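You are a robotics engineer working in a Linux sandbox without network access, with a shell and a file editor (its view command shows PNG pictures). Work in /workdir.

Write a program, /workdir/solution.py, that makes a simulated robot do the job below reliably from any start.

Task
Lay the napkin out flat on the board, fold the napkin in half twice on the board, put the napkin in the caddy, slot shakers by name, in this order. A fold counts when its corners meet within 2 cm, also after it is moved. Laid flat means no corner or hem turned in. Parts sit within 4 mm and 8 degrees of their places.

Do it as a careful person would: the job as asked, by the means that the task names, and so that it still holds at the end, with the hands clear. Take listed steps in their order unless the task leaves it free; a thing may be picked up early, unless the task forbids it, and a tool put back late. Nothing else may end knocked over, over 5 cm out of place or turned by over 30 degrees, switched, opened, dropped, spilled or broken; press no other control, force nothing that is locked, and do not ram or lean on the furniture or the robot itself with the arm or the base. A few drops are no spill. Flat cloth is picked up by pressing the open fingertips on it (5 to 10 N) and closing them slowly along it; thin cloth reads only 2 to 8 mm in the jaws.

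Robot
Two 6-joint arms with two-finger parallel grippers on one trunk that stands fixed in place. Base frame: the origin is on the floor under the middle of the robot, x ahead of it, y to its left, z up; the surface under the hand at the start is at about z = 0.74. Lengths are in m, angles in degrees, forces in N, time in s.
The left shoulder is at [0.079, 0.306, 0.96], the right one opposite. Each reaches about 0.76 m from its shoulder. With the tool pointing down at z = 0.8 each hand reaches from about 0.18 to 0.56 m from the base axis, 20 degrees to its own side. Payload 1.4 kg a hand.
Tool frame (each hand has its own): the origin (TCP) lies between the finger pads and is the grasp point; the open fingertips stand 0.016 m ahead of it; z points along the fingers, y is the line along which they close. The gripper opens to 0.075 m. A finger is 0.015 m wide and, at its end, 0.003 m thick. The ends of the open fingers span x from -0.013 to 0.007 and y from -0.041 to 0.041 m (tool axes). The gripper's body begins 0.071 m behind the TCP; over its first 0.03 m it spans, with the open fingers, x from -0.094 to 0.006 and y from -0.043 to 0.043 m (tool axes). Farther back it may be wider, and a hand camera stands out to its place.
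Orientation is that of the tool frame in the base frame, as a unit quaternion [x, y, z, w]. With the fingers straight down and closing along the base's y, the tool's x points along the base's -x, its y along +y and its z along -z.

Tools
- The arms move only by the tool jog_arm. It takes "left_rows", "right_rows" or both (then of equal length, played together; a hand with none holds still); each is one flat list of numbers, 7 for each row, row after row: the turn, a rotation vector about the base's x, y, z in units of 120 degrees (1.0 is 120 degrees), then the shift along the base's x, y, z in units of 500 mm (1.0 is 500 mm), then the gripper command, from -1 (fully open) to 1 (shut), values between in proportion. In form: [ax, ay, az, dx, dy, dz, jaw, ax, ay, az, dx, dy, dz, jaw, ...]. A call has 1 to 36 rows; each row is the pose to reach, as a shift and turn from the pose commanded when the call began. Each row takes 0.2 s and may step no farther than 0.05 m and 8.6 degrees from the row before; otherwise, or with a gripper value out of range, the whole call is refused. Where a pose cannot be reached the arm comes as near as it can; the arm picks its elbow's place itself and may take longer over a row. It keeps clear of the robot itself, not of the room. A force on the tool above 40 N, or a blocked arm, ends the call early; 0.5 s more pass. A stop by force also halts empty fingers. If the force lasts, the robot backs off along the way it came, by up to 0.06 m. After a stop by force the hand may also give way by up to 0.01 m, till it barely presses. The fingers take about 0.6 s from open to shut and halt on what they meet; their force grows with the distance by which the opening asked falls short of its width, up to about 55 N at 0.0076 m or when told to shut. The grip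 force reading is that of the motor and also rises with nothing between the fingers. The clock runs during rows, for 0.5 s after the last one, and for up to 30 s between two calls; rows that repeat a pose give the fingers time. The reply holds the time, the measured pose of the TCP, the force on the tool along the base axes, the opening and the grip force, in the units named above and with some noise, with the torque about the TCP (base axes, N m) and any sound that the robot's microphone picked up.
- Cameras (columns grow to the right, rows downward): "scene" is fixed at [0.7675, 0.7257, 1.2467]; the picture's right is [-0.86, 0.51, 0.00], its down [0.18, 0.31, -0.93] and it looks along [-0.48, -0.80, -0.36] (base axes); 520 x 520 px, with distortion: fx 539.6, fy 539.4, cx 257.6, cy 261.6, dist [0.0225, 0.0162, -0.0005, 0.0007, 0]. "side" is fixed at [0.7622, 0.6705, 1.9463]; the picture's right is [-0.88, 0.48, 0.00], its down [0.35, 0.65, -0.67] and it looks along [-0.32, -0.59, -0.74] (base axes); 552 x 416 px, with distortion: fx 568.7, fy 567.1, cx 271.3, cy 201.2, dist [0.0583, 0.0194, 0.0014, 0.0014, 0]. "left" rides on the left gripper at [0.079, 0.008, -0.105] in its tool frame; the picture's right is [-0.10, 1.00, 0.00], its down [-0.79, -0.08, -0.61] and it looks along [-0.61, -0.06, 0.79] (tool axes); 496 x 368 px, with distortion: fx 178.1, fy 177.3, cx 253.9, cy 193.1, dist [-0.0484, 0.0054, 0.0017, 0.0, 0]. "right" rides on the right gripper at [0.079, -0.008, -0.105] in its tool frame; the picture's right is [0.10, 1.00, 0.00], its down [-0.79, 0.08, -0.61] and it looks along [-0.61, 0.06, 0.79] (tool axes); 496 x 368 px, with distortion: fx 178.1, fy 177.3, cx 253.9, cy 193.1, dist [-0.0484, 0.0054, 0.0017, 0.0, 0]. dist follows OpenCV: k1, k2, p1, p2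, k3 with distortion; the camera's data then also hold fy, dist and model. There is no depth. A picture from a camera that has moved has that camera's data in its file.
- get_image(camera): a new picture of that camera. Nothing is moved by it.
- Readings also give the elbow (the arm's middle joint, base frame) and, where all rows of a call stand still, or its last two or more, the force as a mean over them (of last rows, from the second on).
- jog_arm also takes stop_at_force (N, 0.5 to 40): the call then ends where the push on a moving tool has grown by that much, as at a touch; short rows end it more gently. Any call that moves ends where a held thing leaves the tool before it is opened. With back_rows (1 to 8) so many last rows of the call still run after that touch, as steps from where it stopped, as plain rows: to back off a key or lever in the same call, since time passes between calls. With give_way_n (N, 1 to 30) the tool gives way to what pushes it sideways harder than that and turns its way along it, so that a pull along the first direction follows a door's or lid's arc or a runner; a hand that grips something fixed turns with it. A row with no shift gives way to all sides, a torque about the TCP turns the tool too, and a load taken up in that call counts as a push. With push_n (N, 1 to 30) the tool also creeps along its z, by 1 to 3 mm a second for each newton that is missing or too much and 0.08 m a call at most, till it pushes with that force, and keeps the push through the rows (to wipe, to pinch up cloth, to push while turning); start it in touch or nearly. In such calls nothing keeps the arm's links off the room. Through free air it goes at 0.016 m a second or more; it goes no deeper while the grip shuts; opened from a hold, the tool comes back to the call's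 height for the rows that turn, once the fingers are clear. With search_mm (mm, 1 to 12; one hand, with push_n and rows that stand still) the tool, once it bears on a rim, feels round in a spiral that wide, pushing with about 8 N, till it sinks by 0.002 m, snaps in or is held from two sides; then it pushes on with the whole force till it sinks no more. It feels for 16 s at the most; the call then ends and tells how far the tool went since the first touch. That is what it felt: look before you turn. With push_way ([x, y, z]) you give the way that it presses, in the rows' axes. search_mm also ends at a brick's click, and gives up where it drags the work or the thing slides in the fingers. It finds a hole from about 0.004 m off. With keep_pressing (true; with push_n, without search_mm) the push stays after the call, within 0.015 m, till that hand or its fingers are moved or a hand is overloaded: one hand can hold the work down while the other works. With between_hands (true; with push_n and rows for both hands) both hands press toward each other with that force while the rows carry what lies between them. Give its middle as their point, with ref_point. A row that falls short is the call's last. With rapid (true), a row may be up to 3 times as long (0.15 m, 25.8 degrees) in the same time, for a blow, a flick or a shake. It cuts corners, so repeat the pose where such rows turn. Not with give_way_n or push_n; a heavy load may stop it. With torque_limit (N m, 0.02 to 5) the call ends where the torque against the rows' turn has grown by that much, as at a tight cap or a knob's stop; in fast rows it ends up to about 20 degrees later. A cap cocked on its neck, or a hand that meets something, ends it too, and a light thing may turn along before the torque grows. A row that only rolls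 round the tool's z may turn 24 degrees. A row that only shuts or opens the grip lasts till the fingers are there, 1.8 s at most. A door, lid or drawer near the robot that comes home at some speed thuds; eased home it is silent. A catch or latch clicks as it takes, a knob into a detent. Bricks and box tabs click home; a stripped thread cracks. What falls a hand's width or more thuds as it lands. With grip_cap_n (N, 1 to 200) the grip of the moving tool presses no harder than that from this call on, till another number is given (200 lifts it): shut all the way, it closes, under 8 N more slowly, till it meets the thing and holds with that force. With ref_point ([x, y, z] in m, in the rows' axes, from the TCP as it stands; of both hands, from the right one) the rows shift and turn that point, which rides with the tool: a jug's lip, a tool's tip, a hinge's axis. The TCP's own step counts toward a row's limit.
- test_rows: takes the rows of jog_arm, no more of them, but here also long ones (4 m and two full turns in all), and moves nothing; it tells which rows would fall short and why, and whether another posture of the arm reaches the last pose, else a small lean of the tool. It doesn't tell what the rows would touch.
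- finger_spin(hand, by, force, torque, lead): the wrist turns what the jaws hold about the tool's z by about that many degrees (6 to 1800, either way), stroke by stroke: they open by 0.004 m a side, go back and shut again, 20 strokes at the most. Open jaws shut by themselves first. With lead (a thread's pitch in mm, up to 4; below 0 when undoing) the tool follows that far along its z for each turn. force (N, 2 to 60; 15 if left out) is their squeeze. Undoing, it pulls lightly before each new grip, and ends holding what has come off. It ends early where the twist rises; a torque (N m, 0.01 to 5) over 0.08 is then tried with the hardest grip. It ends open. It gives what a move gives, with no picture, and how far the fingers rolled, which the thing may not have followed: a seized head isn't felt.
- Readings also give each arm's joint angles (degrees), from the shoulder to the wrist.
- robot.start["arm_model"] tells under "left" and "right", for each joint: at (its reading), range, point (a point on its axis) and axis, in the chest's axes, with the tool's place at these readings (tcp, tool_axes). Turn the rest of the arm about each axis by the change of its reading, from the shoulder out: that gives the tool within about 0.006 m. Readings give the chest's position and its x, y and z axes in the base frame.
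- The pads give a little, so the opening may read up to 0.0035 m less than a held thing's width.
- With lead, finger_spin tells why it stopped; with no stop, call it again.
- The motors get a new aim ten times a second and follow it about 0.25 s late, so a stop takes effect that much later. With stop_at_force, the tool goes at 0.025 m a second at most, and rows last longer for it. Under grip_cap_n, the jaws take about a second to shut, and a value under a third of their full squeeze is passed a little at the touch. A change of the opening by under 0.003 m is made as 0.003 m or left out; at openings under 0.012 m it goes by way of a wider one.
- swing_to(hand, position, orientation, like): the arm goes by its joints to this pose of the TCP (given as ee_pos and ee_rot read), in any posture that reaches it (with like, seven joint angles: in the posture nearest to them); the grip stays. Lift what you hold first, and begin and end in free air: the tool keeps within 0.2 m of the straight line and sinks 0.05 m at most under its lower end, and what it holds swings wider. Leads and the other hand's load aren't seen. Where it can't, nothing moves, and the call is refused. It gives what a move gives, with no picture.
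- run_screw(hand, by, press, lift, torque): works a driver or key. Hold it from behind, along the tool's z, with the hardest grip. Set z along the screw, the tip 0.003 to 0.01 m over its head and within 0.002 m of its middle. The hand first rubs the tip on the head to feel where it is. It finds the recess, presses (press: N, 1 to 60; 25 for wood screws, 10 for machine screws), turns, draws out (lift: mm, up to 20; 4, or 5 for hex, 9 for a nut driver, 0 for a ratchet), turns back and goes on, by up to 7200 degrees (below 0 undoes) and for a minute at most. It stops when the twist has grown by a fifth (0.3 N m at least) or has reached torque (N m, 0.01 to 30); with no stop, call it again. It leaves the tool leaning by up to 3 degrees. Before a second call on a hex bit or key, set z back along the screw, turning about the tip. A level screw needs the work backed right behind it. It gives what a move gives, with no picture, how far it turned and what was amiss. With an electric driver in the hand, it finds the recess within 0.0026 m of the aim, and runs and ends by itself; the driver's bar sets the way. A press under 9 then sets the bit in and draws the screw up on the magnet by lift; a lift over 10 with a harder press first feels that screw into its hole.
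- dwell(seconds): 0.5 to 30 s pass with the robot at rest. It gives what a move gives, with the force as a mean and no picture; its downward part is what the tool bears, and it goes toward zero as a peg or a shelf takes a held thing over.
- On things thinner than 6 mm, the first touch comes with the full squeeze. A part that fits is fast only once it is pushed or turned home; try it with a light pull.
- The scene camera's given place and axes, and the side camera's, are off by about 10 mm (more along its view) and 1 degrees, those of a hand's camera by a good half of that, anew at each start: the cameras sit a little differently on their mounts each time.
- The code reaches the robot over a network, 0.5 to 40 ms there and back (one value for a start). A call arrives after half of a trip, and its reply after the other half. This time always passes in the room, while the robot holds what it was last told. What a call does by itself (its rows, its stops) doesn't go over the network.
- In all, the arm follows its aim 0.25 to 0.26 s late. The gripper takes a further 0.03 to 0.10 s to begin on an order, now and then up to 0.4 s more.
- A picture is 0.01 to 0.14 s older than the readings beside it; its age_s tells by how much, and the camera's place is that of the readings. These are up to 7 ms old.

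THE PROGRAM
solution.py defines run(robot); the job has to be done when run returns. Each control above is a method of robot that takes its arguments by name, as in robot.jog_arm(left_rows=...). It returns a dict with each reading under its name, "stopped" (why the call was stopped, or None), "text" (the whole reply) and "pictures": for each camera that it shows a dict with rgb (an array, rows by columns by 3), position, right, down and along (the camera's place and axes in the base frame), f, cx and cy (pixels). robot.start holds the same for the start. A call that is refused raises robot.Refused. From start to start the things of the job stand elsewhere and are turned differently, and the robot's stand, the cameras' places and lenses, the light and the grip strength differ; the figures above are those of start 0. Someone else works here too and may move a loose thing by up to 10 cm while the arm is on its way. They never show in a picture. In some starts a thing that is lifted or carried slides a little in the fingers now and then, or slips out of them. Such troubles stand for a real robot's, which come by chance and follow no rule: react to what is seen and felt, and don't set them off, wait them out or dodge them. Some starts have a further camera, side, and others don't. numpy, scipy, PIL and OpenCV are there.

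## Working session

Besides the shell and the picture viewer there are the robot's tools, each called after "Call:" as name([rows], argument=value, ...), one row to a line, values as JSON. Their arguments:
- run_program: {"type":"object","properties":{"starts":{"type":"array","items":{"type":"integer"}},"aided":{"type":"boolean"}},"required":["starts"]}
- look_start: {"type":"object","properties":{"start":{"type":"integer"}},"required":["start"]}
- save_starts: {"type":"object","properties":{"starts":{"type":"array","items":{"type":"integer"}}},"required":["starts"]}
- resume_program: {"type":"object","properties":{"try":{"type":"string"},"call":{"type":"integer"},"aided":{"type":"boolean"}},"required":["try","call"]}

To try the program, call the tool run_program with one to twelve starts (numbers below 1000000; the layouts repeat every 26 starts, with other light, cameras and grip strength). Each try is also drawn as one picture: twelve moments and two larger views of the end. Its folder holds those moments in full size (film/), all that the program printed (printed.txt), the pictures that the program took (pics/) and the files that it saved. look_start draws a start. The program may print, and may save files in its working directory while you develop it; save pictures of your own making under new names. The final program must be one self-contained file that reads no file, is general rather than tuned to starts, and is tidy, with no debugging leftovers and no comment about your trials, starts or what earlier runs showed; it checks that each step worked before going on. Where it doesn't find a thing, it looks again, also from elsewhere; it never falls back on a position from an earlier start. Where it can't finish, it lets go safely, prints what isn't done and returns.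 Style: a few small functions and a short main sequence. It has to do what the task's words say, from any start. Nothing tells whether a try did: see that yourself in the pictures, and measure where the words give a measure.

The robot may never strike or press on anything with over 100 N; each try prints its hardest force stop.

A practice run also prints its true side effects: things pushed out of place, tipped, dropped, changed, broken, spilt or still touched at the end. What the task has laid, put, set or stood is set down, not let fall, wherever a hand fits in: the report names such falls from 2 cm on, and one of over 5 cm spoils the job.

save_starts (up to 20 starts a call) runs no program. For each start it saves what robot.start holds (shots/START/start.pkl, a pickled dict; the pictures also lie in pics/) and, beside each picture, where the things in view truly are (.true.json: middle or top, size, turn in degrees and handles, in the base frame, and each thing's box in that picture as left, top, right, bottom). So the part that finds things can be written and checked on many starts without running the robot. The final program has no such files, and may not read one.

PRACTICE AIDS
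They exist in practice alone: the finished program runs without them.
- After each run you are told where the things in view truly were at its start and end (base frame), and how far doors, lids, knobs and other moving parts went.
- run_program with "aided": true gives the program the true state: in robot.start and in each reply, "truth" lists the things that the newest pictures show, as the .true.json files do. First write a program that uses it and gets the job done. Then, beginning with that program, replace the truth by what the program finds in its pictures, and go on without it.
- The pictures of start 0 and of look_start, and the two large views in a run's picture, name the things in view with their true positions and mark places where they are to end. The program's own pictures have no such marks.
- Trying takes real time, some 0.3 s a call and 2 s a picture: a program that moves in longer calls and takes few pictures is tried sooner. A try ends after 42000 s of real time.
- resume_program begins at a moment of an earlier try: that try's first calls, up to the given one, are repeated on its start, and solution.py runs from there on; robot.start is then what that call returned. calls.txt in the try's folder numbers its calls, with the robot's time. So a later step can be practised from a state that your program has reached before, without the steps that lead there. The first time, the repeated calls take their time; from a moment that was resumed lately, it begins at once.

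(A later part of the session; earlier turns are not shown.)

```bash
cd /workdir; cat parts/40_rig.py
```

```text
# ---------------------------------------------------------------- moving and looking

def between(A, B, share):
    step = rotvec_of(B[:3, :3] @ A[:3, :3].T)
    return nudged(A, share * np.r_[B[:3, 3] - A[:3, 3], step])


def other(hand):
    return HANDS[hand == "left"]


def side_of(hand):
    return 1 if hand == "left" else -1


class Rig:
    """The robot, commanded and read in true poses."""

    def __init__(self, robot):
        self.robot, self.reading = robot, robot.start
        self.world = World(robot.start)
        self.openings = {hand: robot.start[hand + "_finger_gap"] for hand in HANDS}
        self.loads = {}                             # points round what a hand holds, in its tool axes
        self.whites = {name: white_of(View(picture)) for name, picture in robot.start["pictures"].items()}

    def joints(self, hand):
        return np.radians(self.reading[hand + "_joint angles"])[Arm.JOINTS]

    def read_pose(self, hand):
        return pose(self.reading[hand + "_ee_pos"], Rotation.from_quat(self.reading[hand + "_ee_rot"]).as_matrix())

    def tool(self, hand):
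        return self.world.correction(hand, self.joints(hand)) @ self.read_pose(hand)

    def tip(self, hand):
        return apply(self.tool(hand), TIP)

    def gap(self, hand):
        return self.reading[hand + "_finger_gap"]

    def bearing(self, hand, point):
        return heading_of(np.subtract(point[:2], self.world.arms[hand].base[:2]))

    def distance(self, hand, point):
        return np.linalg.norm(np.subtract(point[:2], self.world.arms[hand].base[:2]))

    def as_read(self, hand, target):
        """The reading that belongs to a true pose."""
        return np.linalg.inv(self.world.correction(hand, self.world.arms[hand].solve(target)[0])) @ target

    def reaches(self, hand, target):
        return self.world.arms[hand].solve(self.as_read(hand, target), 0.06)[1] < 0.001

    def eased(self, hand, target):
        """The pose, leaned about the fingertips by as little as brings it within reach and clear of the arm's base."""
        tip = apply(target, TIP)
        outward = direction(self.bearing(hand, tip))
        axis, crowding = np.cross(outward, UP), min((0.21 - self.distance(hand, tip)) / 0.05, 1)
        if crowding > 0 and tip[2] < 0.92:
            return leaned(target, -axis * max(np.radians(24) * crowding + np.arcsin(target[:3, 2] @ outward), 0))
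        poses = (leaned(target, axis * lean) for lean in np.radians(np.arange(0, 85, 3)))
        return next((T for T in poses if self.reaches(hand, T)), target)

    def allows(self, hand, target):
        """Whether the hand can take this pose without leaning."""
        return self.reaches(hand, target) and np.allclose(self.eased(hand, target), target)

    def jog(self, steps, **options):
        """Plays rows of (shift and turn, opening) for each hand; returns why they ended early, if they did."""
        rows = {}
        for hand, hand_steps in steps.items():
            rows[hand + "_rows"] = [float(value) for twist, opening in hand_steps for value in
                                    (*np.degrees(twist[3:]) / 120, *twist[:3] / 0.5, 1 - 2 * min(opening / FULL_OPENING, 1))]
            self.openings[hand] = hand_steps[-1][1]
        self.reading = self.robot.jog_arm(**rows, **options)
        return self.reading["stopped"]

    def go(self, paths, speed=0.2, **options):
        """Moves the hands together through their poses; returns why the move was stopped, if it was."""
        paths = {hand: [self.read_pose(hand)] + [self.as_read(hand, self.eased(hand, T))
                                                 for T in np.reshape(path, (-1, 4, 4))] for hand, path in paths.items()}
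        poses = {hand: [] for hand in paths}
        for k in range(1, len(next(iter(paths.values())))):
            legs = {hand: path[k - 1:k + 1] for hand, path in paths.items()}
            count = max(max(np.linalg.norm((B - A)[:3, 3]) / (0.2 * speed),
                            np.linalg.norm(rotvec_of(B[:3, :3] @ A[:3, :3].T)) / 0.135) for A, B in legs.values())
            for hand, (A, B) in legs.items():
                poses[hand] += [between(A, B, share) for share in np.linspace(0, 1, int(count) + 2)[1:]]
        origins = {hand: path[0] for hand, path in paths.items()}
        while next(iter(poses.values())):
            steps = {}
            for hand, A in origins.items():
                part, poses[hand] = poses[hand][:36], poses[hand][36:]
                steps[hand] = [(np.r_[(T - A)[:3, 3], rotvec_of(T[:3, :3] @ A[:3, :3].T)], self.openings[hand])
                               for T in part]
                origins[hand] = part[-1]
            if self.jog(steps, **options):
                return self.reading["stopped"]
            if "out of reach" in self.reading["text"] and any(
                    np.linalg.norm((self.read_pose(hand) - T)[:3, 3]) > 0.02 for hand, T in origins.items()):
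                return "out of reach"
        return None

    def have_room(self, targets):
        """Whether the arms, from where they are, get to these poses without meeting the robot or each other."""
        rows = {}
        for hand, T in targets.items():
            A, B = self.read_pose(hand), self.as_read(hand, T)
            rows[hand + "_rows"] = [*np.degrees(rotvec_of(B[:3, :3] @ A[:3, :3].T)) / 120, *(B - A)[:3, 3] / 0.5, 0.0]
        return "would meet" not in self.robot.test_rows(**rows)["text"]

    def settle(self, targets, tolerance=0.0015, tries=3):
        """Takes out what the joints' friction leaves of a move."""
        for _ in range(tries):
            off = {hand: T for hand, T in targets.items() if np.linalg.norm((self.tool(hand) - T)[:3, 3]) > tolerance}
            if not off or self.go(off):
                break

    def grip(self, openings, rows=1, wait=0, **options):
        """Changes the openings evenly over so many rows, with the hands at rest."""
        steps = {hand: [(np.zeros(6), value) for value in
                        np.r_[[self.openings[hand]] * wait, np.linspace(self.openings[hand], opening, rows + 1)[1:]]]
                 for hand, opening in openings.items()}
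        return self.jog(steps, **options)

    def rise(self, hands, height, speed=0.15):
        """Lifts the fingertips of these hands straight up to this height."""
        low = {hand: height - self.tip(hand)[2] for hand in hands if self.tip(hand)[2] < height - 0.005}
        return low and self.go({hand: shifted(self.tool(hand), step * UP) for hand, step in low.items()}, speed)

    def rest_pose(self, hand):
        heading = 45 * side_of(hand)
        return tool_pose(at_height(self.world.arms[hand].base + 0.3 * direction(heading), 0.97), heading)

    def travel(self, targets, height=CLEAR_Z):
        """Takes hands to their poses above all that stands on the table; a hand without one makes way."""
        self.rise(HANDS, height)
        paths = {}
        for hand in HANDS:
            T = targets.get(hand, self.rest_pose(hand))
            above = self.eased(hand, shifted(T, max(height - apply(T, TIP)[2], 0) * UP))
            paths[hand] = [self.halfway(hand, above), above, T]
        return self.go(paths)

    def halfway(self, hand, target):
        """The pose halfway to the target, with the wrist turned the way that its joints allow."""
        arm = self.world.arms[hand]
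        R = arm.chain((self.joints(hand) + arm.solve(target)[0]) / 2)[0][:3, :3]
        return pose((self.tip(hand) + apply(target, TIP)) / 2 - R @ TIP, R)

    def nearer(self, point):
        return min(HANDS, key=lambda hand: self.distance(hand, point))

    def view_of(self, name, picture):
        view = View(picture)
        view.rgb /= self.whites[name]
        return view

    def picture(self, hand, margin):
        """A picture from a hand's camera, posed as far as the arm's errors are known."""
        view = self.view_of(hand, self.robot.get_image(camera=hand)["pictures"][hand])
        view.given_pose, view.tool_in_camera = view.pose, np.linalg.inv(view.pose) @ self.read_pose(hand)
        view.pose = view.pose @ self.world.mount(hand)
        view.hide_gripper(self.read_pose(hand), self.gap(hand), margin)
        if hand in self.loads:
            view.hide(apply(self.read_pose(hand), self.loads[hand]), 8)
        view.pose = self.world.correction(hand, self.joints(hand)) @ view.pose
        return view

    def look(self, hand, rough=False):
        """A picture from a hand's camera, with its true pose."""
        view = self.picture(hand, 10 if rough else 3)
        view.edge_counts = self.world.register(hand, view, self.joints(hand), rough)
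        view.tool = view.pose @ np.linalg.inv(self.world.mount(hand)) @ view.tool_in_camera
        return view

    def viewing_pose(self, hand, point, height, heading):
        """A pose from which the hand's camera sees the point well clear of the fingers."""
        for tilt in range(0, 50, 5):
            for z in (height, height - 0.03):
                T = tool_pose(at_height(point, z), heading, tilt, held=np.zeros(3))
                ray, camera = T[:3, :3] @ unit([-0.25, 0, 0.97]), apply(T, CAMERA_PLACE)
                T = shifted(T, point - camera - ray * (point[2] - camera[2]) / ray[2])
                T = shifted(T, max(PLATFORM_EDGE[0] + 0.02 - apply(T, CAMERA_PLACE)[0], 0) * AHEAD)
                if self.reaches(hand, T):
                    return T
        return T

    def look_at(self, hand, point, height, heading, rough=False):
        self.travel({hand: self.viewing_pose(hand, point, height, heading)})
        return self.look(hand, rough)


def board_top(rig):
    return shifted(rig.world.frame("board"), BOARD_SIZE[2] * UP)


def compartment(rig):
    return rig.world.frame("caddy") @ pose(COMPARTMENT_MIDDLE)


def place_roughly(rig, views):
    """Finds the board under the napkin and the caddy beside it; returns whether both were found."""
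    napkin = find_checks(views)
    board = None if napkin is None else find_rectangle(views, is_board, BOARD_SIZE, napkin, 0.15)
    caddy = None if board is None else find_rectangle(views, is_caddy, CADDY_SIZE, board, 0.55)
    if caddy is not None:
        rig.world.reset("board", board)
        rig.world.reset("caddy", caddy)
    return caddy is not None


def survey(rig):
    """Finds board and caddy, and calibrates both arms on them."""
    views = [rig.view_of(name, picture) for name, picture in rig.robot.start["pictures"].items()]
    for aim in ((0.42, 0.2), (0.42, -0.2), (0.42, 0.45), (0.42, -0.5), None):
        if place_roughly(rig, views):
            break
        if aim is None:
            raise Unfinished("board and caddy are not to be seen")
        hand = rig.nearer(aim)
        rig.travel({hand: rig.viewing_pose(hand, at_height(aim, BOARD_Z), 1.0, 0)})
        views.append(rig.picture(hand, 10))
    first = rig.nearer(board_top(rig)[:3, 3])
    for hand in (first, other(first)):
        middle = board_top(rig)[:3, 3]
        bearing = rig.bearing(hand, middle)
        rig.travel({hand: rig.viewing_pose(hand, middle, 1.0, 0.7 * bearing)})
        if hand == first:
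            place_roughly(rig, [rig.picture(hand, 10)] + views[:1])
        seen = [rig.look(hand, rough=True), rig.look_at(hand, middle, 0.93, bearing / 2 - 35, rough=True)]
        rig.world.register_fingers(hand, seen[0], np.max([view.rgb.max(2) for view in seen], axis=0))
        rig.look_at(hand, middle, 0.95, bearing / 2 + 35)
```

```bash
cd /workdir; cat parts/50_napkin_sight.py parts/60_cloth.py
```

```text
# ---------------------------------------------------------------- seeing the napkin

def disc(radius):
    return cv2.getStructuringElement(cv2.MORPH_ELLIPSE, (2 * radius + 1,) * 2)


def reshape_mask(mask, operation, radius):
    return cv2.morphologyEx(mask.astype(np.uint8), operation, disc(radius)) > 0


def cloth_on_board(rgb, on_board):
    """The share of cloth at each cell of a picture, by how much of the wood's yellow is missing."""
    checks = reshape_mask(is_check(rgb), cv2.MORPH_OPEN, 2)
    near = reshape_mask(checks, cv2.MORPH_DILATE, 20)
    yellow = (rgb[..., 1] - rgb[..., 2]) / (rgb[..., 0] + 4)
    if not checks.any() or not (on_board & ~near).any():
        return np.zeros(checks.shape)
    wood, cloth = np.median(yellow[on_board & ~near]), np.median(yellow[checks])
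    share = np.clip((wood - yellow) / (wood - cloth), 0, 1)
    return np.where(on_board, share * near, reshape_mask(checks, cv2.MORPH_CLOSE, 14))


class Napkin:
    """The outline of the napkin, in steps of a millimetre, and its four corners, anticlockwise from the far left."""

    def __init__(self, mask, grid, z):
        contours = cv2.findContours(mask.astype(np.uint8), cv2.RETR_EXTERNAL, cv2.CHAIN_APPROX_NONE)[0]
        contour = max(contours, key=cv2.contourArea)
        self.area = cv2.contourArea(contour) * grid.step ** 2 / NAPKIN_SIDE ** 2
        points = ndimage.gaussian_filter1d(grid.place(contour[:, 0, ::-1]), 2, axis=0, mode="wrap")
        run = np.r_[0, np.cumsum(np.linalg.norm(np.diff(points, axis=0), axis=1))]
        marks = np.arange(0, run[-1], 0.001)
        self.outline = np.c_[np.interp(marks, run, points[:, 0]), np.interp(marks, run, points[:, 1]), np.full(len(marks), z)]
        self.middle = at_height(grid.place(np.argwhere(mask).mean(0)), z)
        self.yaw = wrap(-cv2.minAreaRect(contour)[2], 90)
        self.axis = heading_of(np.linalg.eigh(np.cov(np.argwhere(mask).T))[1][:, 1])
        self.marks = [np.argmax(self.outline @ direction(self.yaw + angle)) for angle in (45, 135, -135, -45)]
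        self.corners = self.outline[self.marks]

    def farthest(self, way):
        return self.outline[np.argmax(self.outline @ way)]

    def stretch(self, start, stop):
        return self.outline[np.arange(start, stop) % len(self.outline)]

    def inward(self, k):
        """The way from a corner into the cloth."""
        return unit(self.stretch(self.marks[k] - 50, self.marks[k] + 50).mean(0) - self.corners[k])

    def side_middle(self, k):
        middle = (self.corners[k] + self.corners[(k + 1) % 4]) / 2
        return self.outline[np.linalg.norm(self.outline - middle, axis=1).argmin()]

    def sides(self):
        """The lengths of the left, near, right and far side."""
        return np.linalg.norm(np.roll(self.corners, -1, 0) - self.corners, axis=1)

    def bluntness(self, k):
        """By how much a corner falls short of the point where its two hems would meet."""
        lines = [cv2.fitLine(self.stretch(self.marks[k] + a, self.marks[k] + b)[:, :2].astype(np.float32),
                             cv2.DIST_L2, 0, 0.01, 0.01).ravel() for a, b in ((-70, -25), (25, 70))]
        steps = np.linalg.lstsq(np.c_[lines[0][:2], -lines[1][:2]], lines[1][2:] - lines[0][2:], rcond=None)[0]
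        return (self.corners[k, :2] - lines[0][2:] - steps[0] * lines[0][:2]) @ self.inward(k)[:2]

    def shortfalls(self):
        return np.maximum(NAPKIN_SIDE - self.sides(), 0)

    def flaws(self):
        """How much cloth seems to be missing at each corner."""
        return self.shortfalls() + np.roll(self.shortfalls(), 1) + [2 * abs(self.bluntness(k)) for k in range(4)]

    def is_flat(self):
        return self.area > 0.93 and self.shortfalls().max() < 0.016 and max(map(self.bluntness, range(4))) < 0.01


def napkin_on_board(rig, views):
    board = board_top(rig)
    grid = Grid(board[:3, 3], BOARD_SIZE + 0.2, 0.001)
    on_board = (np.abs((grid.xy - board[:2, 3]) @ board[:2, :2]) < BOARD_SIZE[:2] / 2 - 0.005).all(-1)
    total, weights = np.zeros(grid.shape), np.full(grid.shape, 1e-9)
    for view in views:
        rgb, seen = grid.picture(view, BOARD_Z + 0.002)
        weight = seen / (((grid.xy - view.place[:2]) ** 2).sum(-1) + (view.place[2] - BOARD_Z) ** 2) ** 2
        total += weight * cloth_on_board(rgb * seen[..., None], on_board & seen)
        weights += weight
    mask = reshape_mask(total / weights > 0.55, cv2.MORPH_OPEN, 3)
    return Napkin(mask, grid, BOARD_Z) if mask.sum() > 8000 else None


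def see_napkin(rig):
    """Looks at the near and the far half of the board, with the other hand too if that shows no napkin."""
    rig.world.loosen()
    board = board_top(rig)
    hand = rig.nearer(board[:3, 3])
    for hand in (hand, other(hand)):
        rig.openings[hand] = 0.0
        napkin = napkin_on_board(rig, [rig.look_at(hand, apply(board, x * AHEAD), 0.96, 0) for x in (-0.085, 0.09)])
        if napkin:
            return napkin
    raise Unfinished("the napkin is not to be seen on the board")


# ---------------------------------------------------------------- handling the napkin

def pressing(newtons):
    return {"push_n": newtons, "push_way": [0, 0, -1]}


class Pinch:
    """Two places for the open fingertips; `share` is how much of the way between them the first finger goes."""

    def __init__(self, first, second, facing, share=0.5):
        self.first, self.least_tilt = first, 0
        self.middle, self.across = (first + second) / 2, unit((second - first) * [1, 1, 0])
        self.bite, self.slope = np.linalg.norm(second - first), np.arcsin(unit(second - first)[2])
        self.heading = facing + wrap(heading_of(self.across) + 90 - facing, 180)
        self.drift = (share - 0.5) * self.across

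    def pose(self, rig, hand):
        """The most upright pose for this pinch that the arm reaches."""
        poses = [leaned(tool_pose(self.middle, self.heading, tilt), self.slope * np.cross(self.across, UP))
                 for tilt in range(self.least_tilt, 48, 3)]
        return next((T for T in poses if rig.reaches(hand, T) and rig.reaches(hand, shifted(T, 0.04 * UP))), poses[-1])

    def rows(self, openings):
        """Rows in which the jaws go through these openings while the fingers keep to their shares."""
        return [(np.r_[self.drift * (openings[0] - opening), 0, 0, 0], opening) for opening in openings[1:]]


def hem_pinch(hem, outward, depth, facing, slope=0.004):
    """One finger holds the cloth down; the other, on the bare board, pushes all layers of the hem up to it."""
    return Pinch(hem - depth * outward + slope * UP, hem + 0.012 * outward, facing, share=0)


def pick_up(rig, pinches):
    """Presses the fingertips on the cloth and closes them; returns whether every hand holds some."""
    board = board_top(rig)
    poses = {hand: pinch.pose(rig, hand) for hand, pinch in pinches.items()}
    rig.openings.update({hand: pinch.bite for hand, pinch in pinches.items()})
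    if rig.travel({hand: shifted(T, 0.05 * UP) for hand, T in poses.items()}):
        return False
    views = [rig.look(hand) for hand in pinches]
    above = {hand: shifted(board_top(rig) @ np.linalg.inv(board) @ T, 0.013 * UP) for hand, T in poses.items()}
    if rig.go(above, 0.1):
        return False
    rig.settle(above)
    rig.grip({hand: pinch.bite for hand, pinch in pinches.items()}, rows=7, **pressing(7))
    steps = np.r_[np.linspace(1, 0, int(max(pinch.bite for pinch in pinches.values()) / 0.0042) + 1), 0, 0, 0]
    if rig.jog({hand: pinch.rows(pinch.bite * steps) for hand, pinch in pinches.items()}, **pressing(7)):
        rig.grip(dict.fromkeys(pinches, 0.0), rows=3)
    rig.rise(pinches, BOARD_Z + 0.024, 0.05)
    return holds_cloth(rig, pinches)


def holds_cloth(rig, hands):
    return all(0.0006 < rig.gap(hand) < 0.01 for hand in hands)


def let_go(rig, pinches):
    """Brings what the hands still hold down to the board, opens the jaws the way they closed and lifts them away."""
    high = [hand for hand in pinches if holds_cloth(rig, [hand]) and rig.tip(hand)[2] > BOARD_Z + 0.02]
    if high:
        rig.go({hand: tool_pose(onto_board(rig, rig.tip(hand), 0.03) + 0.012 * UP, pinches[hand].heading) for hand in high}, 0.1)
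    shut = {hand: pinch for hand, pinch in pinches.items() if rig.openings[hand] == 0}
    if shut:
        rig.jog({hand: pinch.rows(np.r_[0, np.linspace(0.013, pinch.bite, 5), pinch.bite]) for hand, pinch in shut.items()})
    rig.rise(pinches, CLEAR_Z, 0.1)


def onto_board(rig, point, margin):
    """The nearest point of the board's top that keeps this margin to its edges."""
    board, play = board_top(rig), BOARD_SIZE[:2] / 2 - margin
    return apply(board, [*np.clip(apply(np.linalg.inv(board), at_height(point, BOARD_Z))[:2], -play, play), 0])


def all_on_board(rig, points, margin):
    return all(np.linalg.norm(onto_board(rig, point, margin) - point) < 1e-4 for point in points)


def place_on_board(rig, size, wished):
    """The frame of the place nearest to `wished` where a cloth of this size lies well on the board."""
    return pose(onto_board(rig, wished, np.divide(size, 2) + 0.016), board_top(rig)[:3, :3])


def stroke(rig, start, end):
    """Presses the shut fingertips on the cloth and slides it over the board."""
    hand = min(HANDS, key=lambda hand: max(rig.distance(hand, start), rig.distance(hand, end)))
    far = max(start, end, key=lambda point: rig.distance(hand, point))
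    heading = 0 if rig.distance(hand, far) < 0.58 else rig.bearing(hand, far) - 90 * side_of(hand)
    above = {hand: shifted(rig.eased(hand, tool_pose(far + 0.015 * UP, heading)), start - far)}
    rig.openings[hand] = 0.0
    if not rig.travel(above):
        rig.settle(above, 0.002)
        rig.grip({hand: 0.0}, rows=8, **pressing(5))
        for share in (1, 0.7):
            if rig.go({hand: shifted(rig.tool(hand), share * (end - rig.tip(hand)) * [1, 1, 0])}, 0.06, **pressing(3)):
                break
    rig.rise([hand], BOARD_Z + 0.03, 0.08)


def draw_corners_out(rig, napkin):
    """Draws each corner that needs it to its place on the board, the farthest first; returns the napkin as it then lies."""
    waiting = np.ones(4)
    for _ in range(4):
        place = place_on_board(rig, NAPKIN_SIDE + 0.01, (0.42, 0))
        local = apply(np.linalg.inv(place), napkin.corners) * CORNER_SIGNS
        missing = waiting * np.linalg.norm(np.maximum(NAPKIN_SIDE / 2 - local[:, :2], 0), axis=1)
        k = missing.argmax()
        if missing[k] < 0.009:
            break
        start = onto_board(rig, napkin.corners[k] + 0.016 * napkin.inward(k), 0.008)
        stroke(rig, start, apply(place, CORNER_SIGNS[k] * (NAPKIN_SIDE / 2 - 0.01)))
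        napkin, waiting[k] = see_napkin(rig), 0
    return napkin


def unroll_corner(rig, napkin, k):
    """Slides the cloth inward from beside a corner, so that what is tucked under there rolls out."""
    hems = [unit(napkin.corners[(k + step) % 4] - napkin.corners[k]) for step in (1, -1)]
    way = unit((napkin.shortfalls()[[k, k - 1]] + 0.015) @ hems)
    start = napkin.corners[k] + 0.035 * (hems[0] + hems[1]) + 0.02 * way
    stroke(rig, start, start + 0.09 * way)


def lay_flat(rig):
    """Spreads the napkin by its corners till it lies flat; returns it as it lies."""
    napkin, unrolled = see_napkin(rig), np.zeros(4)
    for attempt in range(10):
        napkin = draw_corners_out(rig, napkin)
        if napkin.is_flat() and all_on_board(rig, napkin.corners, 0.006):
            return napkin
        if napkin.area > 0.8 or attempt > 1:
            k = np.argmax(napkin.flaws() - 0.02 * unrolled)
            unroll_corner(rig, napkin, k)
            napkin, unrolled[k] = see_napkin(rig), unrolled[k] + 1
    raise Unfinished("the napkin does not lie flat")


# ---------------------------------------------------------------- folding

HEM_X = 0.255                                      # a hem nearer to the robot than this is hard to pinch


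def push_away(rig, napkin):
    """Slides the flat napkin till both hands have room at its near hem; returns it as it lies."""
    for _ in range(3):
        short = HEM_X - napkin.corners[1:3, 0].min()
        if short < 0.01:
            break
        start = onto_board(rig, napkin.side_middle(3) - 0.07 * AHEAD, short + 0.03)
        stroke(rig, start, start + (short + 0.01) * AHEAD)
        napkin = see_napkin(rig)
    return napkin


def slide(rig, start, end, angle=0):
    """Presses the open fingertips on folded cloth and moves it as a whole, turning it by this angle."""
    hand = min(HANDS, key=lambda hand: max(rig.distance(hand, start), rig.distance(hand, end)))
    heading = rig.bearing(hand, start) / 2 - angle / 2
    above = {hand: rig.eased(hand, tool_pose(start + 0.015 * UP, heading))}
    rig.openings[hand] = FULL_OPENING
    if not rig.travel(above):
        rig.settle(above, 0.002)
        rig.grip({hand: FULL_OPENING}, rows=8, **pressing(6))
        path = [tool_pose(rig.tip(hand) + share * (end - start), heading + share * angle) for share in np.linspace(0, 1, 26)[1:]]
        rig.go({hand: path}, 0.06, **pressing(5))
    rig.rise([hand], BOARD_Z + 0.035, 0.08)


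def hem_place(rig, width, least_x):
    """The middle of a near hem that lies on the board and as straight ahead of the robot as may be."""
    return place_on_board(rig, (0.04, width + 0.01), (least_x, 0))[:3, 3]


def turn_strip(rig, strip):
    """Turns the once folded napkin clockwise till one end faces the robot; returns it as it lies."""
    for _ in range(5):
        goal = hem_place(rig, NAPKIN_SIDE / 2, HEM_X + 0.025) + NAPKIN_SIDE / 2 * AHEAD
        angle, hem = wrap(60 - strip.axis, 180) - 60, strip.corners[1:3]
        if abs(angle) < 10 and abs(strip.middle - goal)[1] < 0.03 and hem[:, 0].min() > HEM_X and all_on_board(rig, hem, 0.012):
            break
        slide(rig, strip.middle, goal, np.clip(1.4 * angle, -120, 120))
        strip = see_napkin(rig)
    return strip


def hem_frame(corners):
    """The frame of a near hem, from its left and right corner."""
    left, right = corners["left"], corners["right"]
    return pose((left + right) / 2, turn(np.radians(heading_of(left - right) - 90) * UP))


def corner_pinch(rig, hand, corner, hem, narrow):
    """A pinch of a near corner. Hands that work close together pinch square to the hem and lean apart."""
    side = side_of(hand)
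    if narrow or rig.distance(hand, corner) > 0.49:
        facing = -90 * side if narrow else rig.bearing(hand, corner)
        pinch = hem_pinch(corner - 0.012 * side * hem[:3, 1], -hem[:3, 0], PAR["d2"], facing, PAR["slope2"] * narrow)
    else:
        pinch = hem_pinch(corner, hem[:3, :3] @ direction(180 - 45 * side), PAR["d1"], 45 * side, 0)
    pinch.least_tilt = 24 * narrow
    return pinch


def lower_corners(rig):
    """The near corners of the half that lies on the board, each seen by the hand above it."""
    seen = {hand: napkin_on_board(rig, [rig.look(hand)]) for hand in HANDS}
    return all(seen.values()) and {hand: napkin.farthest(direction(135 * side_of(hand))) for hand, napkin in seen.items()}


def drape(rig, grips, width):
    """Lets the cloth hang from the hands, lays its lower half on the board and brings the held hem half way back."""
    place = hem_place(rig, width, 0.35 if width < 0.2 else 0.32)
    paths = {hand: [shifted(rig.tool(hand), [0.04, 0, 0.15])] + [shifted(T, place + [x, 0, z]) for x, z in PAR["path"]]
             for hand, T in grips.items()}
    return not rig.go(paths, 0.1) and holds_cloth(rig, HANDS)


def lay_on_lower_corners(rig, grips, corners):
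    """Lowers the held corners onto the ones that lie on the board, in steps, looking at those before each."""
    width = np.linalg.norm(corners["left"] - corners["right"])
    for step in ([0.008, 0, 0.05], [0, 0, PAR["h"]], [0, 0, PAR["h"]]):
        below = lower_corners(rig); probe("step")
        if not below:
            return
        hem = hem_frame(below)
        if width < 0.2:
            below["right"] = below["left"] - width * hem[:3, 1]
        targets = {hand: pose(below[hand] + step, hem[:3, :3]) @ shifted(T, -corners[hand]) for hand, T in grips.items()}
        rig.go(targets, 0.06)
    rig.settle(targets); probe("placed")


def fold(rig, napkin, width):
    """Lifts the cloth by its near corners, drapes it and lays these corners on the other two."""
    corners = {"left": napkin.corners[1], "right": napkin.corners[2]}
    hem = hem_frame(corners)
    pinches = {hand: corner_pinch(rig, hand, corner, hem, width < 0.2) for hand, corner in corners.items()}
    if pick_up(rig, pinches):
        grips = {}
        for hand, pinch in pinches.items():
            corners[hand] = side_of(hand) * width / 2 * LEFT
            inset = (pinch.first - napkin.corners[1 + (hand == "right")]) @ hem[:3, :3] * [1, 1, 0]
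            R = hem[:3, :3].T @ rig.tool(hand)[:3, :3]
            grips[hand] = pose(corners[hand] + PAR["spring"] * inset - R @ TIP, R)
        if drape(rig, grips, width):
            lay_on_lower_corners(rig, grips, corners)
    let_go(rig, pinches)


def draw_into_caddy(rig, napkin):
    """Draws the folded napkin by its closed corner over the rim of the caddy, low, so that it keeps its folds."""
    corner = napkin.farthest(direction(-45))
    path = apply(compartment(rig), PAR["carry"])
    hand = min(HANDS, key=lambda hand: max(rig.distance(hand, corner), rig.distance(hand, path[-1])))
    pinch = hem_pinch(corner, unit(corner - napkin.middle), 0.035, 45)
    if pick_up(rig, {hand: pinch}):
        rig.go({hand: [tool_pose(at_height(rig.tip(hand), 0.79), pinch.heading)] +
                [tool_pose(point, heading) for point, heading in zip(path, (20, 35, 45))]}, 0.08)
        probe("carried")
    rig.grip({hand: 0.04}, rows=4)
    rig.rise([hand], CLEAR_Z, 0.1)
```

```bash
cd /workdir; cat parts/70_shaker_sight.py parts/80_shakers.py
```

```text
# ---------------------------------------------------------------- seeing the shakers

SHAKER_RADIUS, SHAKER_HEIGHT = 0.018, 0.076
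CAP_HEIGHTS = TABLE_Z + SHAKER_HEIGHT + np.array([0, 0.01, BOARD_SIZE[2]])      # on the table, the stand, the board
SLOT_FEET = np.array([[0.136, y, 0.006] for y in np.linspace(0.1, -0.1, 5)])    # in the caddy's frame
NAME_TONES = {"cheese": (0.1, 0.6), "chili": (0.45, 0.03), "basil": (-0.25, 0.25), "garlic": (0, 0), "fennel": (-0.17, -0.27)}
NAMES = list(NAME_TONES)


def name_misfits(view, points):
    """How far the colour at these points is from that of each name."""
    rgb, seen = view.colours(points)
    if seen.mean() < 0.5:
        return np.zeros(len(NAMES))
    return np.linalg.norm(np.array(list(NAME_TONES.values())) - np.median(tones(rgb[seen])[1:], axis=1), axis=1)


def body_misfits(view, top):
    """The same for the side of a standing shaker; a view from straight above counts for nothing."""
    eye = view.place - top
    points = [top + SHAKER_RADIUS * direction(heading_of(eye) + angle) - depth * UP
              for angle in range(-40, 41, 20) for depth in np.linspace(0.024, 0.07, 9)]
    return name_misfits(view, np.array(points)) * np.clip(np.linalg.norm(unit(eye)[:2]) - 0.2, 0, 0.3)


def edge_field(light, step):
    """The direction of edges, as complex numbers of the doubled angle and of a size up to one."""
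    slope = [ndimage.gaussian_filter(light, 0.0008 / step, order=order) / step for order in ((1, 0), (0, 1))]
    slope = slope[0] + 1j * slope[1]
    return slope ** 2 / (np.abs(slope) ** 2 + 30 ** 2)


def match_edges(field, pattern):
    pattern = pattern / np.abs(pattern).sum()
    return cv2.filter2D(field.real, -1, pattern.real) + cv2.filter2D(field.imag, -1, pattern.imag)


def cap_scores(view, grid, z):
    """How much each place looks like a cap: up to one for its seven holes, and up to one for its rim."""
    rgb, seen = grid.picture(view, z)
    light = np.log(rgb.mean(-1) + 8)
    spoke = Grid((0, 0), (0.04, 0.04), grid.step).xy @ [1, 1j]
    rim = match_edges(edge_field(light, grid.step), np.exp(2j * np.angle(spoke) - ((np.abs(spoke) - 0.0155) / 0.0014) ** 2))
    dots = ndimage.gaussian_filter(light, 0.0022 / grid.step) - ndimage.gaussian_filter(light, 0.0008 / grid.step)
    face, holes = np.abs(spoke) < 0.0125, 0
    for angle in range(0, 60, 6):
        places = np.r_[0, 0.0084 * np.exp(1j * np.radians(angle + np.arange(0, 360, 60)))]
        pattern = np.exp(-(np.abs(spoke[..., None] - places) / 0.0021) ** 2).sum(-1)
        pattern = face * (pattern - pattern[face].mean())
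        holes = np.maximum(holes, cv2.filter2D(dots, -1, pattern / np.linalg.norm(pattern)))
    return seen * (rim + holes / np.sqrt(cv2.filter2D(dots ** 2, -1, 1.0 * face) + 1e-3))


def cap_near(view, top, least=0.85):
    """The cap that a view shows close to this point, taken to be at the point's height."""
    grid = Grid(top, (0.1, 0.1), 0.0005)
    score = cap_scores(view, grid, top[2]) * (np.linalg.norm(grid.xy - top[:2], axis=-1) < 0.025)
    return at_height(grid.peak(score), top[2]) if score.max() > least else None


def caps_around(views, middle):
    """The rough places of all caps that these views show around a point."""
    grid, z, tops = Grid(middle, (0.6, 0.5), 0.001), CAP_HEIGHTS[1], []
    score = np.max([cap_scores(view, grid, z) for view in views], axis=0)
    while score.max() > 1.05:
        tops.append(at_height(grid.peak(score), z))
        score[np.linalg.norm(grid.xy - tops[-1][:2], axis=-1) < 0.03] = 0
    return tops


def cap_by_parallax(views, near):
    """The exact place of a cap from two views: its height is the one at which both agree."""
    tops = [cap_near(view, near) for view in views]
    if any(top is None for top in tops):
        return None
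    first, second = (top + np.outer(CAP_HEIGHTS - top[2], (top - view.place) / (top - view.place)[2])
                     for top, view in zip(tops, views))
    apart = np.linalg.norm(first - second, axis=1)
    return cap_near(views[1], second[apart.argmin()]) if apart.min() < 0.006 else None


def slot_top(rig, foot):
    return apply(rig.world.frame("caddy"), foot + SHAKER_HEIGHT * UP)


def look_at_slots(rig):
    middle = apply(rig.world.frame("caddy"), SLOT_FEET[2] + 0.04 * UP)
    hand = rig.nearer(middle)
    rig.openings[hand] = 0.0
    return [rig.look_at(hand, middle + y * LEFT, 0.94, rig.bearing(hand, middle) / 2) for y in (0.04, -0.04)]


def read_labels(rig):
    """The foot of each name's slot, in the caddy's frame."""
    views, label = look_at_slots(rig), np.array([[x, y, 0.024] for x in (-0.042, -0.037, -0.032) for y in np.linspace(-0.018, 0.018, 13)])
    misfits = np.array([sum(name_misfits(view, apply(rig.world.frame("caddy"), foot + label)) for view in views) for foot in SLOT_FEET])
    if not misfits.any(1).all():
        raise Unfinished("the labels of the slots cannot be read")
    return {NAMES[name]: SLOT_FEET[slot] for slot, name in zip(*linear_sum_assignment(misfits))}


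def unslotted(rig, slots):
    """The names whose shakers are not seen standing in their slots."""
    views = look_at_slots(rig)

    def is_slotted(name, top):
        caps = [cap_near(view, top, 1.0) for view in views]
        return any(cap is not None and np.linalg.norm(cap - top) < 0.008 for cap in caps) and \
            NAMES[sum(body_misfits(view, top) for view in views).argmin()] == name
    return [name for name, foot in slots.items() if not is_slotted(name, slot_top(rig, foot))]


def search_views(rig):
    """Pairs of views of one part of the table after another, first of the part beside the board."""
    board, caddy = board_top(rig)[:3, 3], rig.world.frame("caddy")[:3, 3]
    away = unit((board - caddy) * LEFT)
    for middle in (board + 0.32 * away, board, board + 0.5 * away, caddy, caddy - 0.25 * away):
        hand = rig.nearer(middle)
        rig.openings[hand] = 0.0
        points = [at_height(middle + x * AHEAD, 0.8) for x in (-0.13, 0.1)]
        yield middle, [rig.look_at(hand, point, 0.98, rig.bearing(hand, point) / 2) for point in points]


# ---------------------------------------------------------------- handling the shakers

GRIP_DEPTH = 0.012                                 # how far below its top a shaker is held
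CARRY_Z = 0.9


def grip_poses(rig, hand, top, tilt, offsets):
    """Those poses for holding a standing shaker that the hand can take; `offsets` turn it from facing straight out."""
    poses = (tool_pose(top - GRIP_DEPTH * UP, rig.bearing(hand, top) + offset, tilt, held=np.zeros(3)) for offset in offsets)
    return [T for T in poses if all(rig.reaches(hand, shifted(T, z * UP)) for z in (0.04, 0)) and rig.allows(hand, T)]


def least_tilt(rig, hand, tops, most=54):
    """The least tilt with which the hand can hold a shaker at all these places; close to its base it leans inward."""
    distances = [rig.distance(hand, top) for top in tops]
    if min(distances) < 0.215:
        tilts, offsets = range(0, -31, -6), (0, 105, -105)
    else:
        tilts, offsets = range(3 * max(int((max(distances) - 0.52) / 0.012), 0), most + 1, 3), (0,)
    return next((tilt for tilt in tilts if all(grip_poses(rig, hand, top, tilt, offsets) for top in tops)), None)


def roomiest_grip(rig, hand, top, tilt, neighbours):
    """The pose for holding a shaker that keeps the fingers off its neighbours, or None."""
    def room(T):
        fingers = apply(T, [[-0.004, -0.032, 0], [-0.004, 0.032, 0]])
        return min([0.036] + [np.linalg.norm((finger - beside)[:2]) for finger in fingers for beside in neighbours])
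    return max(grip_poses(rig, hand, top, tilt, sorted(range(-105, 106, 15), key=abs)), key=room, default=None)


def holds_shaker(rig, hand):
    return 0.03 < rig.gap(hand) < 0.04


def clamp(rig, hand, target):
    """Lowers the open hand to this pose and shuts it; returns whether it holds a shaker."""
    if not rig.go({hand: target}, 0.08):
        rig.settle({hand: target}, 0.001)
        rig.grip({hand: 0.0}, grip_cap_n=30)
        rig.grip({hand: 0.0}, rows=3)
    return holds_shaker(rig, hand)


def release(rig, hand):
    rig.loads.pop(hand, None)
    rig.grip({hand: 2 * SHAKER_RADIUS + 0.008})
    rig.grip({hand: 2 * SHAKER_RADIUS + 0.008}, rows=2)
    rig.rise([hand], CLEAR_Z, 0.08)


def note_load(rig, hand, top, axis):
    """Notes where the held shaker is in the hand; the jaws have centred it between them."""
    top, axis = apply(np.linalg.inv(rig.tool(hand)), top) * [1, 0, 1], unit(axis @ rig.tool(hand)[:3, :3] * [1, 0, 1])
    ring = [SHAKER_RADIUS * (np.cos(a) * LEFT + np.sin(a) * np.cross(axis, LEFT)) for a in np.arange(8) * np.pi / 4]
    rig.loads[hand] = np.r_[top - SHAKER_HEIGHT * axis + ring, top + ring]


def take_standing(rig, hand, top, tilt, neighbours):
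    """Looks closely at a standing shaker and grips it; returns its name, or None if it is not in the hand."""
    target = roomiest_grip(rig, hand, top, tilt, neighbours)
    above = shifted(target, 0.055 * UP)
    aside = 0.08 * above[:3, 1] * np.sign(above[:3, 1] @ (AHEAD / 2 - top))
    rig.openings[hand] = 0.058
    rig.travel({hand: shifted(above, aside + 0.02 * UP)})
    views = [rig.look(hand)]
    rig.go({hand: above})
    views.append(rig.look(hand))
    found = cap_by_parallax(views, top)
    if found is None:
        return None
    name = NAMES[sum(body_misfits(view, found) for view in views).argmin()]
    found += (rig.tool(hand) - views[1].tool)[:3, 3]
    rig.go({hand: shifted(target, found - top + 0.035 * UP)}, 0.1)
    if not clamp(rig, hand, shifted(target, found - top)):
        release(rig, hand)
        return None
    note_load(rig, hand, found, UP)
    return name


def held_foot(rig, hand, tool):
    return apply(tool, rig.loads[hand][:8].mean(0))


def set_down(rig, hand, target, height):
    """Carries the held shaker to this pose but for a little height; returns whether it is still in the hand."""
    rig.travel({hand: shifted(target, (height + 0.02) * UP)}, CARRY_Z)
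    rig.go({hand: shifted(target, height * UP)}, 0.08)
    return holds_shaker(rig, hand)


def stand_on_board(rig, hand, target):
    if set_down(rig, hand, target, 0.008):
        rig.grip({hand: 0.0}, rows=7, **pressing(3))
    release(rig, hand)


def insert(rig, hand, target, foot):
    """Brings the held shaker over its slot by sight and lowers it in; returns whether it is seated."""
    def height():
        return held_foot(rig, hand, rig.tool(hand))[2] - TABLE_Z - foot[2]

    for _ in range(3):
        if not set_down(rig, hand, target, 0.036):
            return False
        for _ in range(4):
            seen = held_foot(rig, hand, rig.look(hand).tool)
            miss = apply(rig.world.frame("caddy"), foot + 0.033 * UP) - seen
            aligned(rig, hand, miss)
            if np.linalg.norm(miss * [1, 1, 0.3]) < 0.001:
                break
            rig.go({hand: shifted(rig.tool(hand), miss)}, 0.05)
        rig.grip({hand: 0.0}, rows=15, **pressing(4))
        pressed(rig, hand, height())
        if height() > 0.012:
            rig.grip({hand: 0.0}, rows=15, search_mm=5, **pressing(8))
            pressed(rig, hand, height())
        if height() < 0.012:
            return True
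    return False


def relay_top(rig):
    """The place on the board where one hand leaves a shaker for the other."""
    return onto_board(rig, (0.38, 0), 0.06) + SHAKER_HEIGHT * UP


def move_shaker(rig, name, top, neighbours, slots):
    """Takes a standing shaker to its slot, or to the board if no hand reaches both; returns where it is left."""
    goal, most = slot_top(rig, slots[name]), 27 if neighbours else 54
    plans = [(hand, least_tilt(rig, hand, [top, place], most))
             for place in (goal, relay_top(rig)) for hand in sorted(HANDS, key=lambda hand: rig.distance(hand, goal if place is goal else top))]
    plans.append((rig.nearer(top), least_tilt(rig, rig.nearer(top), [top, relay_top(rig)])))
    hand, tilt = next((plan for plan in plans if plan[1] is not None), (None, None))
    name = hand and take_standing(rig, hand, top, tilt, neighbours)
    taken(rig, hand, tilt, name)
    if not name:
        return None
    goal = slot_top(rig, slots[name])
    target = roomiest_grip(rig, hand, goal, tilt, [goal + 0.05 * LEFT, goal - 0.05 * LEFT])
    if target is not None and insert(rig, hand, target, slots[name]):
        release(rig, hand)
        return name, None
    stand_on_board(rig, hand, roomiest_grip(rig, hand, relay_top(rig), tilt, neighbours))
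    return name, relay_top(rig)


def find_standing(rig):
    """The name and top of the nearest shaker that stands outside the slots, and the tops around it."""
    for middle, views in search_views(rig):
        tops = [top for top in caps_around(views, middle) if min(np.linalg.norm(top - slot_top(rig, foot)) for foot in SLOT_FEET) > 0.025]
        if tops:
            tops.sort(key=lambda top: rig.distance(rig.nearer(middle), top))
            return NAMES[sum(body_misfits(view, tops[0]) for view in views).argmin()], tops[0], tops[1:]
    return None


def slot_shakers(rig):
    slots = read_labels(rig)
    missing = set(NAMES)
    for _ in range(9):
        found = find_standing(rig)
        if not found:
            break
        moved = move_shaker(rig, *found, slots)
        if moved and moved[1] is not None:
            moved = move_shaker(rig, *moved, [], slots)
        if moved and moved[1] is None:
            missing.discard(moved[0])
        if not missing:
            break
    missing = unslotted(rig, slots)
    if missing:
        raise Unfinished("not in their slots: " + ", ".join(missing))
```

```bash
cd /workdir; cat exp/base.py exp/wrap.py exp/p4.py; cat build.sh last.sh
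```

```text
X, Y = np.eye(3)[:2]
START = int(os.getcwd().split("start")[-1].split("_")[0]) if "start" in os.getcwd() else 0
def state(rig, tag, cams=()):
    for c in cams or ("scene",):
        im = SPY[0].get_image(camera=c)["pictures"][c]["rgb"]
        if cams: cv2.imwrite("s%03d_%s_%s.png" % (SPY[0].n, tag, c), im[..., ::-1])
    C = truth("napkin", "own_corners"); B = truth("board", "top")
    d = lambda i, j: int(round(1000 * np.linalg.norm(C[i] - C[j])))
    log("@" + tag, ((C - B) * 1000).round().astype(int).tolist(), "sides", [d(0, 1), d(1, 2), d(2, 3), d(3, 0)], "diag", [d(0, 2), d(1, 3)],
        "open", truth("napkin", "lies_open"), "top", int(1000 * (truth("napkin", "top_z") - BOARD_Z)))
    return C
def resumed(robot, run, k):
    import glob
    return restore(robot, sorted(glob.glob("/workdir/runs/%s_start%d/cp*.pkl" % (run, START)))[k], START)[0]
def variant():
    L = open("/workdir/tmp/queue.txt").read().split("\n"); open("/workdir/tmp/queue.txt", "w").write("\n".join(L[1:]))
    log("variant", L[0]); return eval("dict(" + L[0] + ")")
def spread(C):
    return int(1000 * max(np.linalg.norm(a - b) for a in C for b in C))

def truth_now(rig):
    SPY[0].get_image(camera="scene"); return truth("napkin", "own_corners")
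def pairs(rig, tag):
    """corners relative to the board, in the order far-left, near-left, near-right, far-right of the flat napkin"""
    C = truth_now(rig)[[1, 2, 3, 0]]; D = ((C - board_top(rig)[:3, 3]) * 1000).round().astype(int)
    log("#" + tag, D.tolist(), "L", (D[0] - D[1]).tolist(), "R", (D[3] - D[2]).tolist(), "spread", spread(C)); return C
AID = [True]
def note(rig, tag, views, napkin=None, point=None):
    C = None
    line = ""
    if SPY[0].truth:
        C = truth("napkin", "own_corners"); B = board_top(rig)[:3, 3]
        err = [int(1000 * np.linalg.norm((C - p)[:, :2], axis=1).min()) for p in napkin.corners] if napkin else None
        line = "z%s open %.2f err %s" % (((C - B)[:, 2] * 1000).round().astype(int), truth("napkin", "lies_open"), np.array(err))
    if napkin: log("@" + tag[:6], line, "A%.2f" % napkin.area, (napkin.sides() * 1000).astype(int), "b%s" % np.array([int(1000 * napkin.bluntness(k)) for k in range(4)]))
    pickle.dump(dict(views=[dict(v.__dict__, rgb=v.rgb.astype(np.float16), free=v.free.astype(np.uint8)) for v in views], state=rig.world.state, C=C, open=truth("napkin", "lies_open") if C is not None else 0), open("k%03d_%s.pkl" % (SPY[0].n, tag), "wb"))
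    z = BOARD_Z if point is None else point[2]
    g = Grid(board_top(rig)[:3, 3] if point is None else point, (0.44, 0.44) if point is None else (0.3, 0.3), 0.001); P = [g.picture(v, z + 0.002) for v in views]
    w = [s * (1e-6 + np.exp(-np.linalg.norm(g.xy - v.place[:2] - [0.05, 0], axis=-1) / 0.01 + 20)) for (c, s), v in zip(P, views)]
    im = np.clip(sum(c * k[..., None] for (c, s), k in zip(P, w)) / (sum(w)[..., None] + 1e-12), 0, 255).astype(np.uint8)[..., ::-1].copy()
    for c in [] if C is None else C: cv2.circle(im, tuple(int(k) for k in g.cell(c)[::-1]), 4, (0, 255, 0), 1)
    for c in napkin.corners if napkin else []: cv2.circle(im, tuple(int(k) for k in g.cell(c)[::-1]), 2, (255, 255, 0), -1)
    cv2.imwrite("s%03d_%s.png" % (SPY[0].n, tag), im[::-1, ::-1]); checkpoint(rig)
TAG = ["start"]
_nob = napkin_on_board
def napkin_on_board(rig, views):
    n = _nob(rig, views); RIG[:] = [rig]; note(rig, TAG[0], views, n); return n
_pick_up = pick_up
def pick_up(rig, pinches, *a, **k):
    ok = _pick_up(rig, pinches, *a, **k)
    log("pick", ok, [(h[0], "t%d" % round(np.degrees(np.arccos(-p.pose(rig, h)[2, 2]))), ((rig.tip(h) - p.middle - p.drift * p.bite)[:2] * 1000).round().astype(int).tolist(), rig.gap(h)) for h, p in pinches.items()])
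    return ok
def tagged(name):
    f = globals()[name]
    def g(*a, **k):
        TAG[0] = name[:11]; return f(*a, **k)
    globals()[name] = g
for name in ("draw_corners_out", "unroll_corner", "fold", "slide", "push_away", "draw_into_caddy"): tagged(name)

PAR = dict(d1=0.027, d2=0.032, slope2=0.002, spring=0.9, h=0.012,
           path=[(-0.09, 0.335), (-0.065, 0.3), (0.005, 0.255), (0.13, 0.14), (0.09, 0.13), (0.04, 0.1)],
           carry=[(-0.06, 0.12, 0.049), (-0.01, 0.01, 0.034), (0.09, -0.09, 0.014)])
def snap2(tag, cam="scene"):
    im = SPY[0].get_image(camera=cam)["pictures"][cam]
    if cam != "scene":
        return cv2.imwrite("s%03d_%s.png" % (SPY[0].n, tag), cv2.resize(im["rgb"][10:330, 94:414], (440, 440))[..., ::-1])
    v = View(im); u = v.project(truth("napkin", "own_corners").mean(0) + 0.02 * UP).astype(int)
    a = np.pad(im["rgb"], ((120, 120), (120, 120), (0, 0)))[u[1]:u[1] + 240, u[0]:u[0] + 240]
    if a.size: cv2.imwrite("s%03d_%s.png" % (SPY[0].n, tag), cv2.resize(a, (440, 440))[..., ::-1])
def probe(tag):
    rig = RIG[0]; snap2("p" + tag); C = truth("napkin", "own_corners"); B = board_top(rig)[:3, 3]
    log("#" + tag, ((C - B) * 1000).round().astype(int).tolist(), "tips", [((rig.tip(h) - B) * 1000).round().astype(int).tolist() for h in HANDS], [rig.gap(h) for h in HANDS]); return C
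def result(rig, tag):
    C = truth_now(rig); D = ((C - board_top(rig)[:3, 3]) * 1000).round().astype(int)
    order = min(([0, 1, 2, 3], [0, 3, 1, 2], [0, 2, 1, 3]), key=lambda o: np.linalg.norm(D[o[0]] - D[o[1]]) + np.linalg.norm(D[o[2]] - D[o[3]]))
    log("=" + tag, D.tolist(), "pairs", [(D[order[k]] - D[order[k + 1]]).tolist() for k in (0, 2)], "spread", spread(C), "open", truth("napkin", "lies_open"), "top", int(1000 * (truth("napkin", "top_z") - BOARD_Z)))

def shaker_truth(rig):
    SPY[0].get_image(camera="scene"); return {t["name"].split()[0]: t for t in SPY[0].truth if t["name"].endswith("shaker")}
def in_caddy(p):
    c = [t for t in SPY[0].truth + SPY[0].start.get("truth", []) if t["name"] == "caddy"][0]; o = np.array(c["top"]) + [0.036, 0, -0.006] if "top" in c else np.array(c["centre"]) - [0, 0, 0.015]
    return np.array(p) - o
def held_truth():
    S = [t for t in SPY[0].truth if t["name"].endswith("shaker")]
    t = max(S, key=lambda t: t["centre"][2]) if HELD[0] is None else ([t for t in S if t["name"].startswith(HELD[0])] or [None])[0]
    return t and (t["name"][:3], (in_caddy(t["centre"]) * 1000).round().astype(int).tolist(), t["tilt"])
HELD = [None]
def aligned(rig, hand, miss):
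    if SPY[0].truth: log("  miss", (miss * 1000).round(1), "true", held_truth(), "gap", rig.gap(hand))
def pressed(rig, hand, h):
    snap2("pressed", hand)
    if SPY[0].truth: log("  pressed %.1f" % (h * 1000), "true", held_truth(), "F", rig.reading[hand + "_contact_force"])
def taken(rig, hand, tilt, name):
    HELD[0] = name; log("taken", hand, tilt, name, hand and rig.gap(hand), hand and hand in rig.loads and (rig.loads[hand][8:].mean(0) * 1000).round(1)); checkpoint(rig)
_look = Rig.look
def look(self, hand, rough=False):
    v = _look(self, hand, rough)
    if TAG[0] == "shakers":
        pickle.dump(dict(view=dict(v.__dict__, rgb=v.rgb.astype(np.float16), free=v.free.astype(np.uint8)), state=self.world.state, hand=hand, truth=SPY[0].truth, load=self.loads.get(hand)), open("v%03d.pkl" % SPY[0].n, "wb"))
    return v
Rig.look = look
_cbp = cap_by_parallax
def cap_by_parallax(views, near):
    r = _cbp(views, near); log("  cap", None if r is None else ((r - near) * 1000).round(1), None if r is None else round(r[2], 3)); return r
def stage(rig, name, f, *a):
    try: return f(rig, *a)
    except Unfinished as e: log("UNFINISHED", name, e)
def experiment(robot):
    PAR.update(h=(0.008, 0.014, 0.02)[START % 3])
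    rig = Rig(robot); survey(rig); RIG[:] = [rig]
    n = lay_flat(rig); log("FLAT", PAR["h"])
    n = push_away(rig, n); fold(rig, n, NAPKIN_SIDE); n = see_napkin(rig); result(rig, "strip")
    n = turn_strip(rig, n); result(rig, "turned"); fold(rig, n, NAPKIN_SIDE / 2); n = see_napkin(rig); result(rig, "square")
    draw_into_caddy(rig, n); TAG[0] = "shakers"
    c = compartment(rig)[:3, 3]; h = rig.nearer(c); rig.openings[h] = 0.0
    note(rig, "caddy", [rig.look_at(h, c, 0.98, rig.bearing(h, c) / 2)], None, c); result(rig, "caddy")
    log("CADDY", ((truth("napkin", "own_corners") - compartment(rig)[:3, 3]) * 1000).round().astype(int).tolist())
    stage(rig, "shakers", slot_shakers); log("END", [(k[:3], (in_caddy(t["centre"]) * 1000).round().astype(int).tolist(), t["tilt"]) for k, t in shaker_truth(rig).items()])
#!/bin/bash
# usage: build.sh [experiment file]; without one, builds the plain program
cd /workdir
if [ -n "$1" ]; then cat parts/*.py dev/debug.py "$@" > solution.py; else cat parts/*.py > solution.py; fi
python3 -m py_compile solution.py && wc -l solution.py
#!/bin/bash
# usage: [K=runs] last.sh pattern cols width
cd /workdir; ns=$(ls runs | cut -d_ -f1 | uniq | tail -${K:-1}); g=""
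for n in $ns; do g="$g,${n}_*"; for d in runs/${n}_*; do echo "== $d"; grep -v "^  File\|^    \|Traceback\|checkpoint\|board'\|fingers True${X:+\|$X}" $d/log.txt | awk '/out of reach/{if(n++>2)next}1' | cut -c1-${W:-200} | tail -${N:-40}; done; done; [ -n "$1" ] && python3 tmp/crop.py "${g:1}" "$1" ${2:-5} ${3:-360}
```

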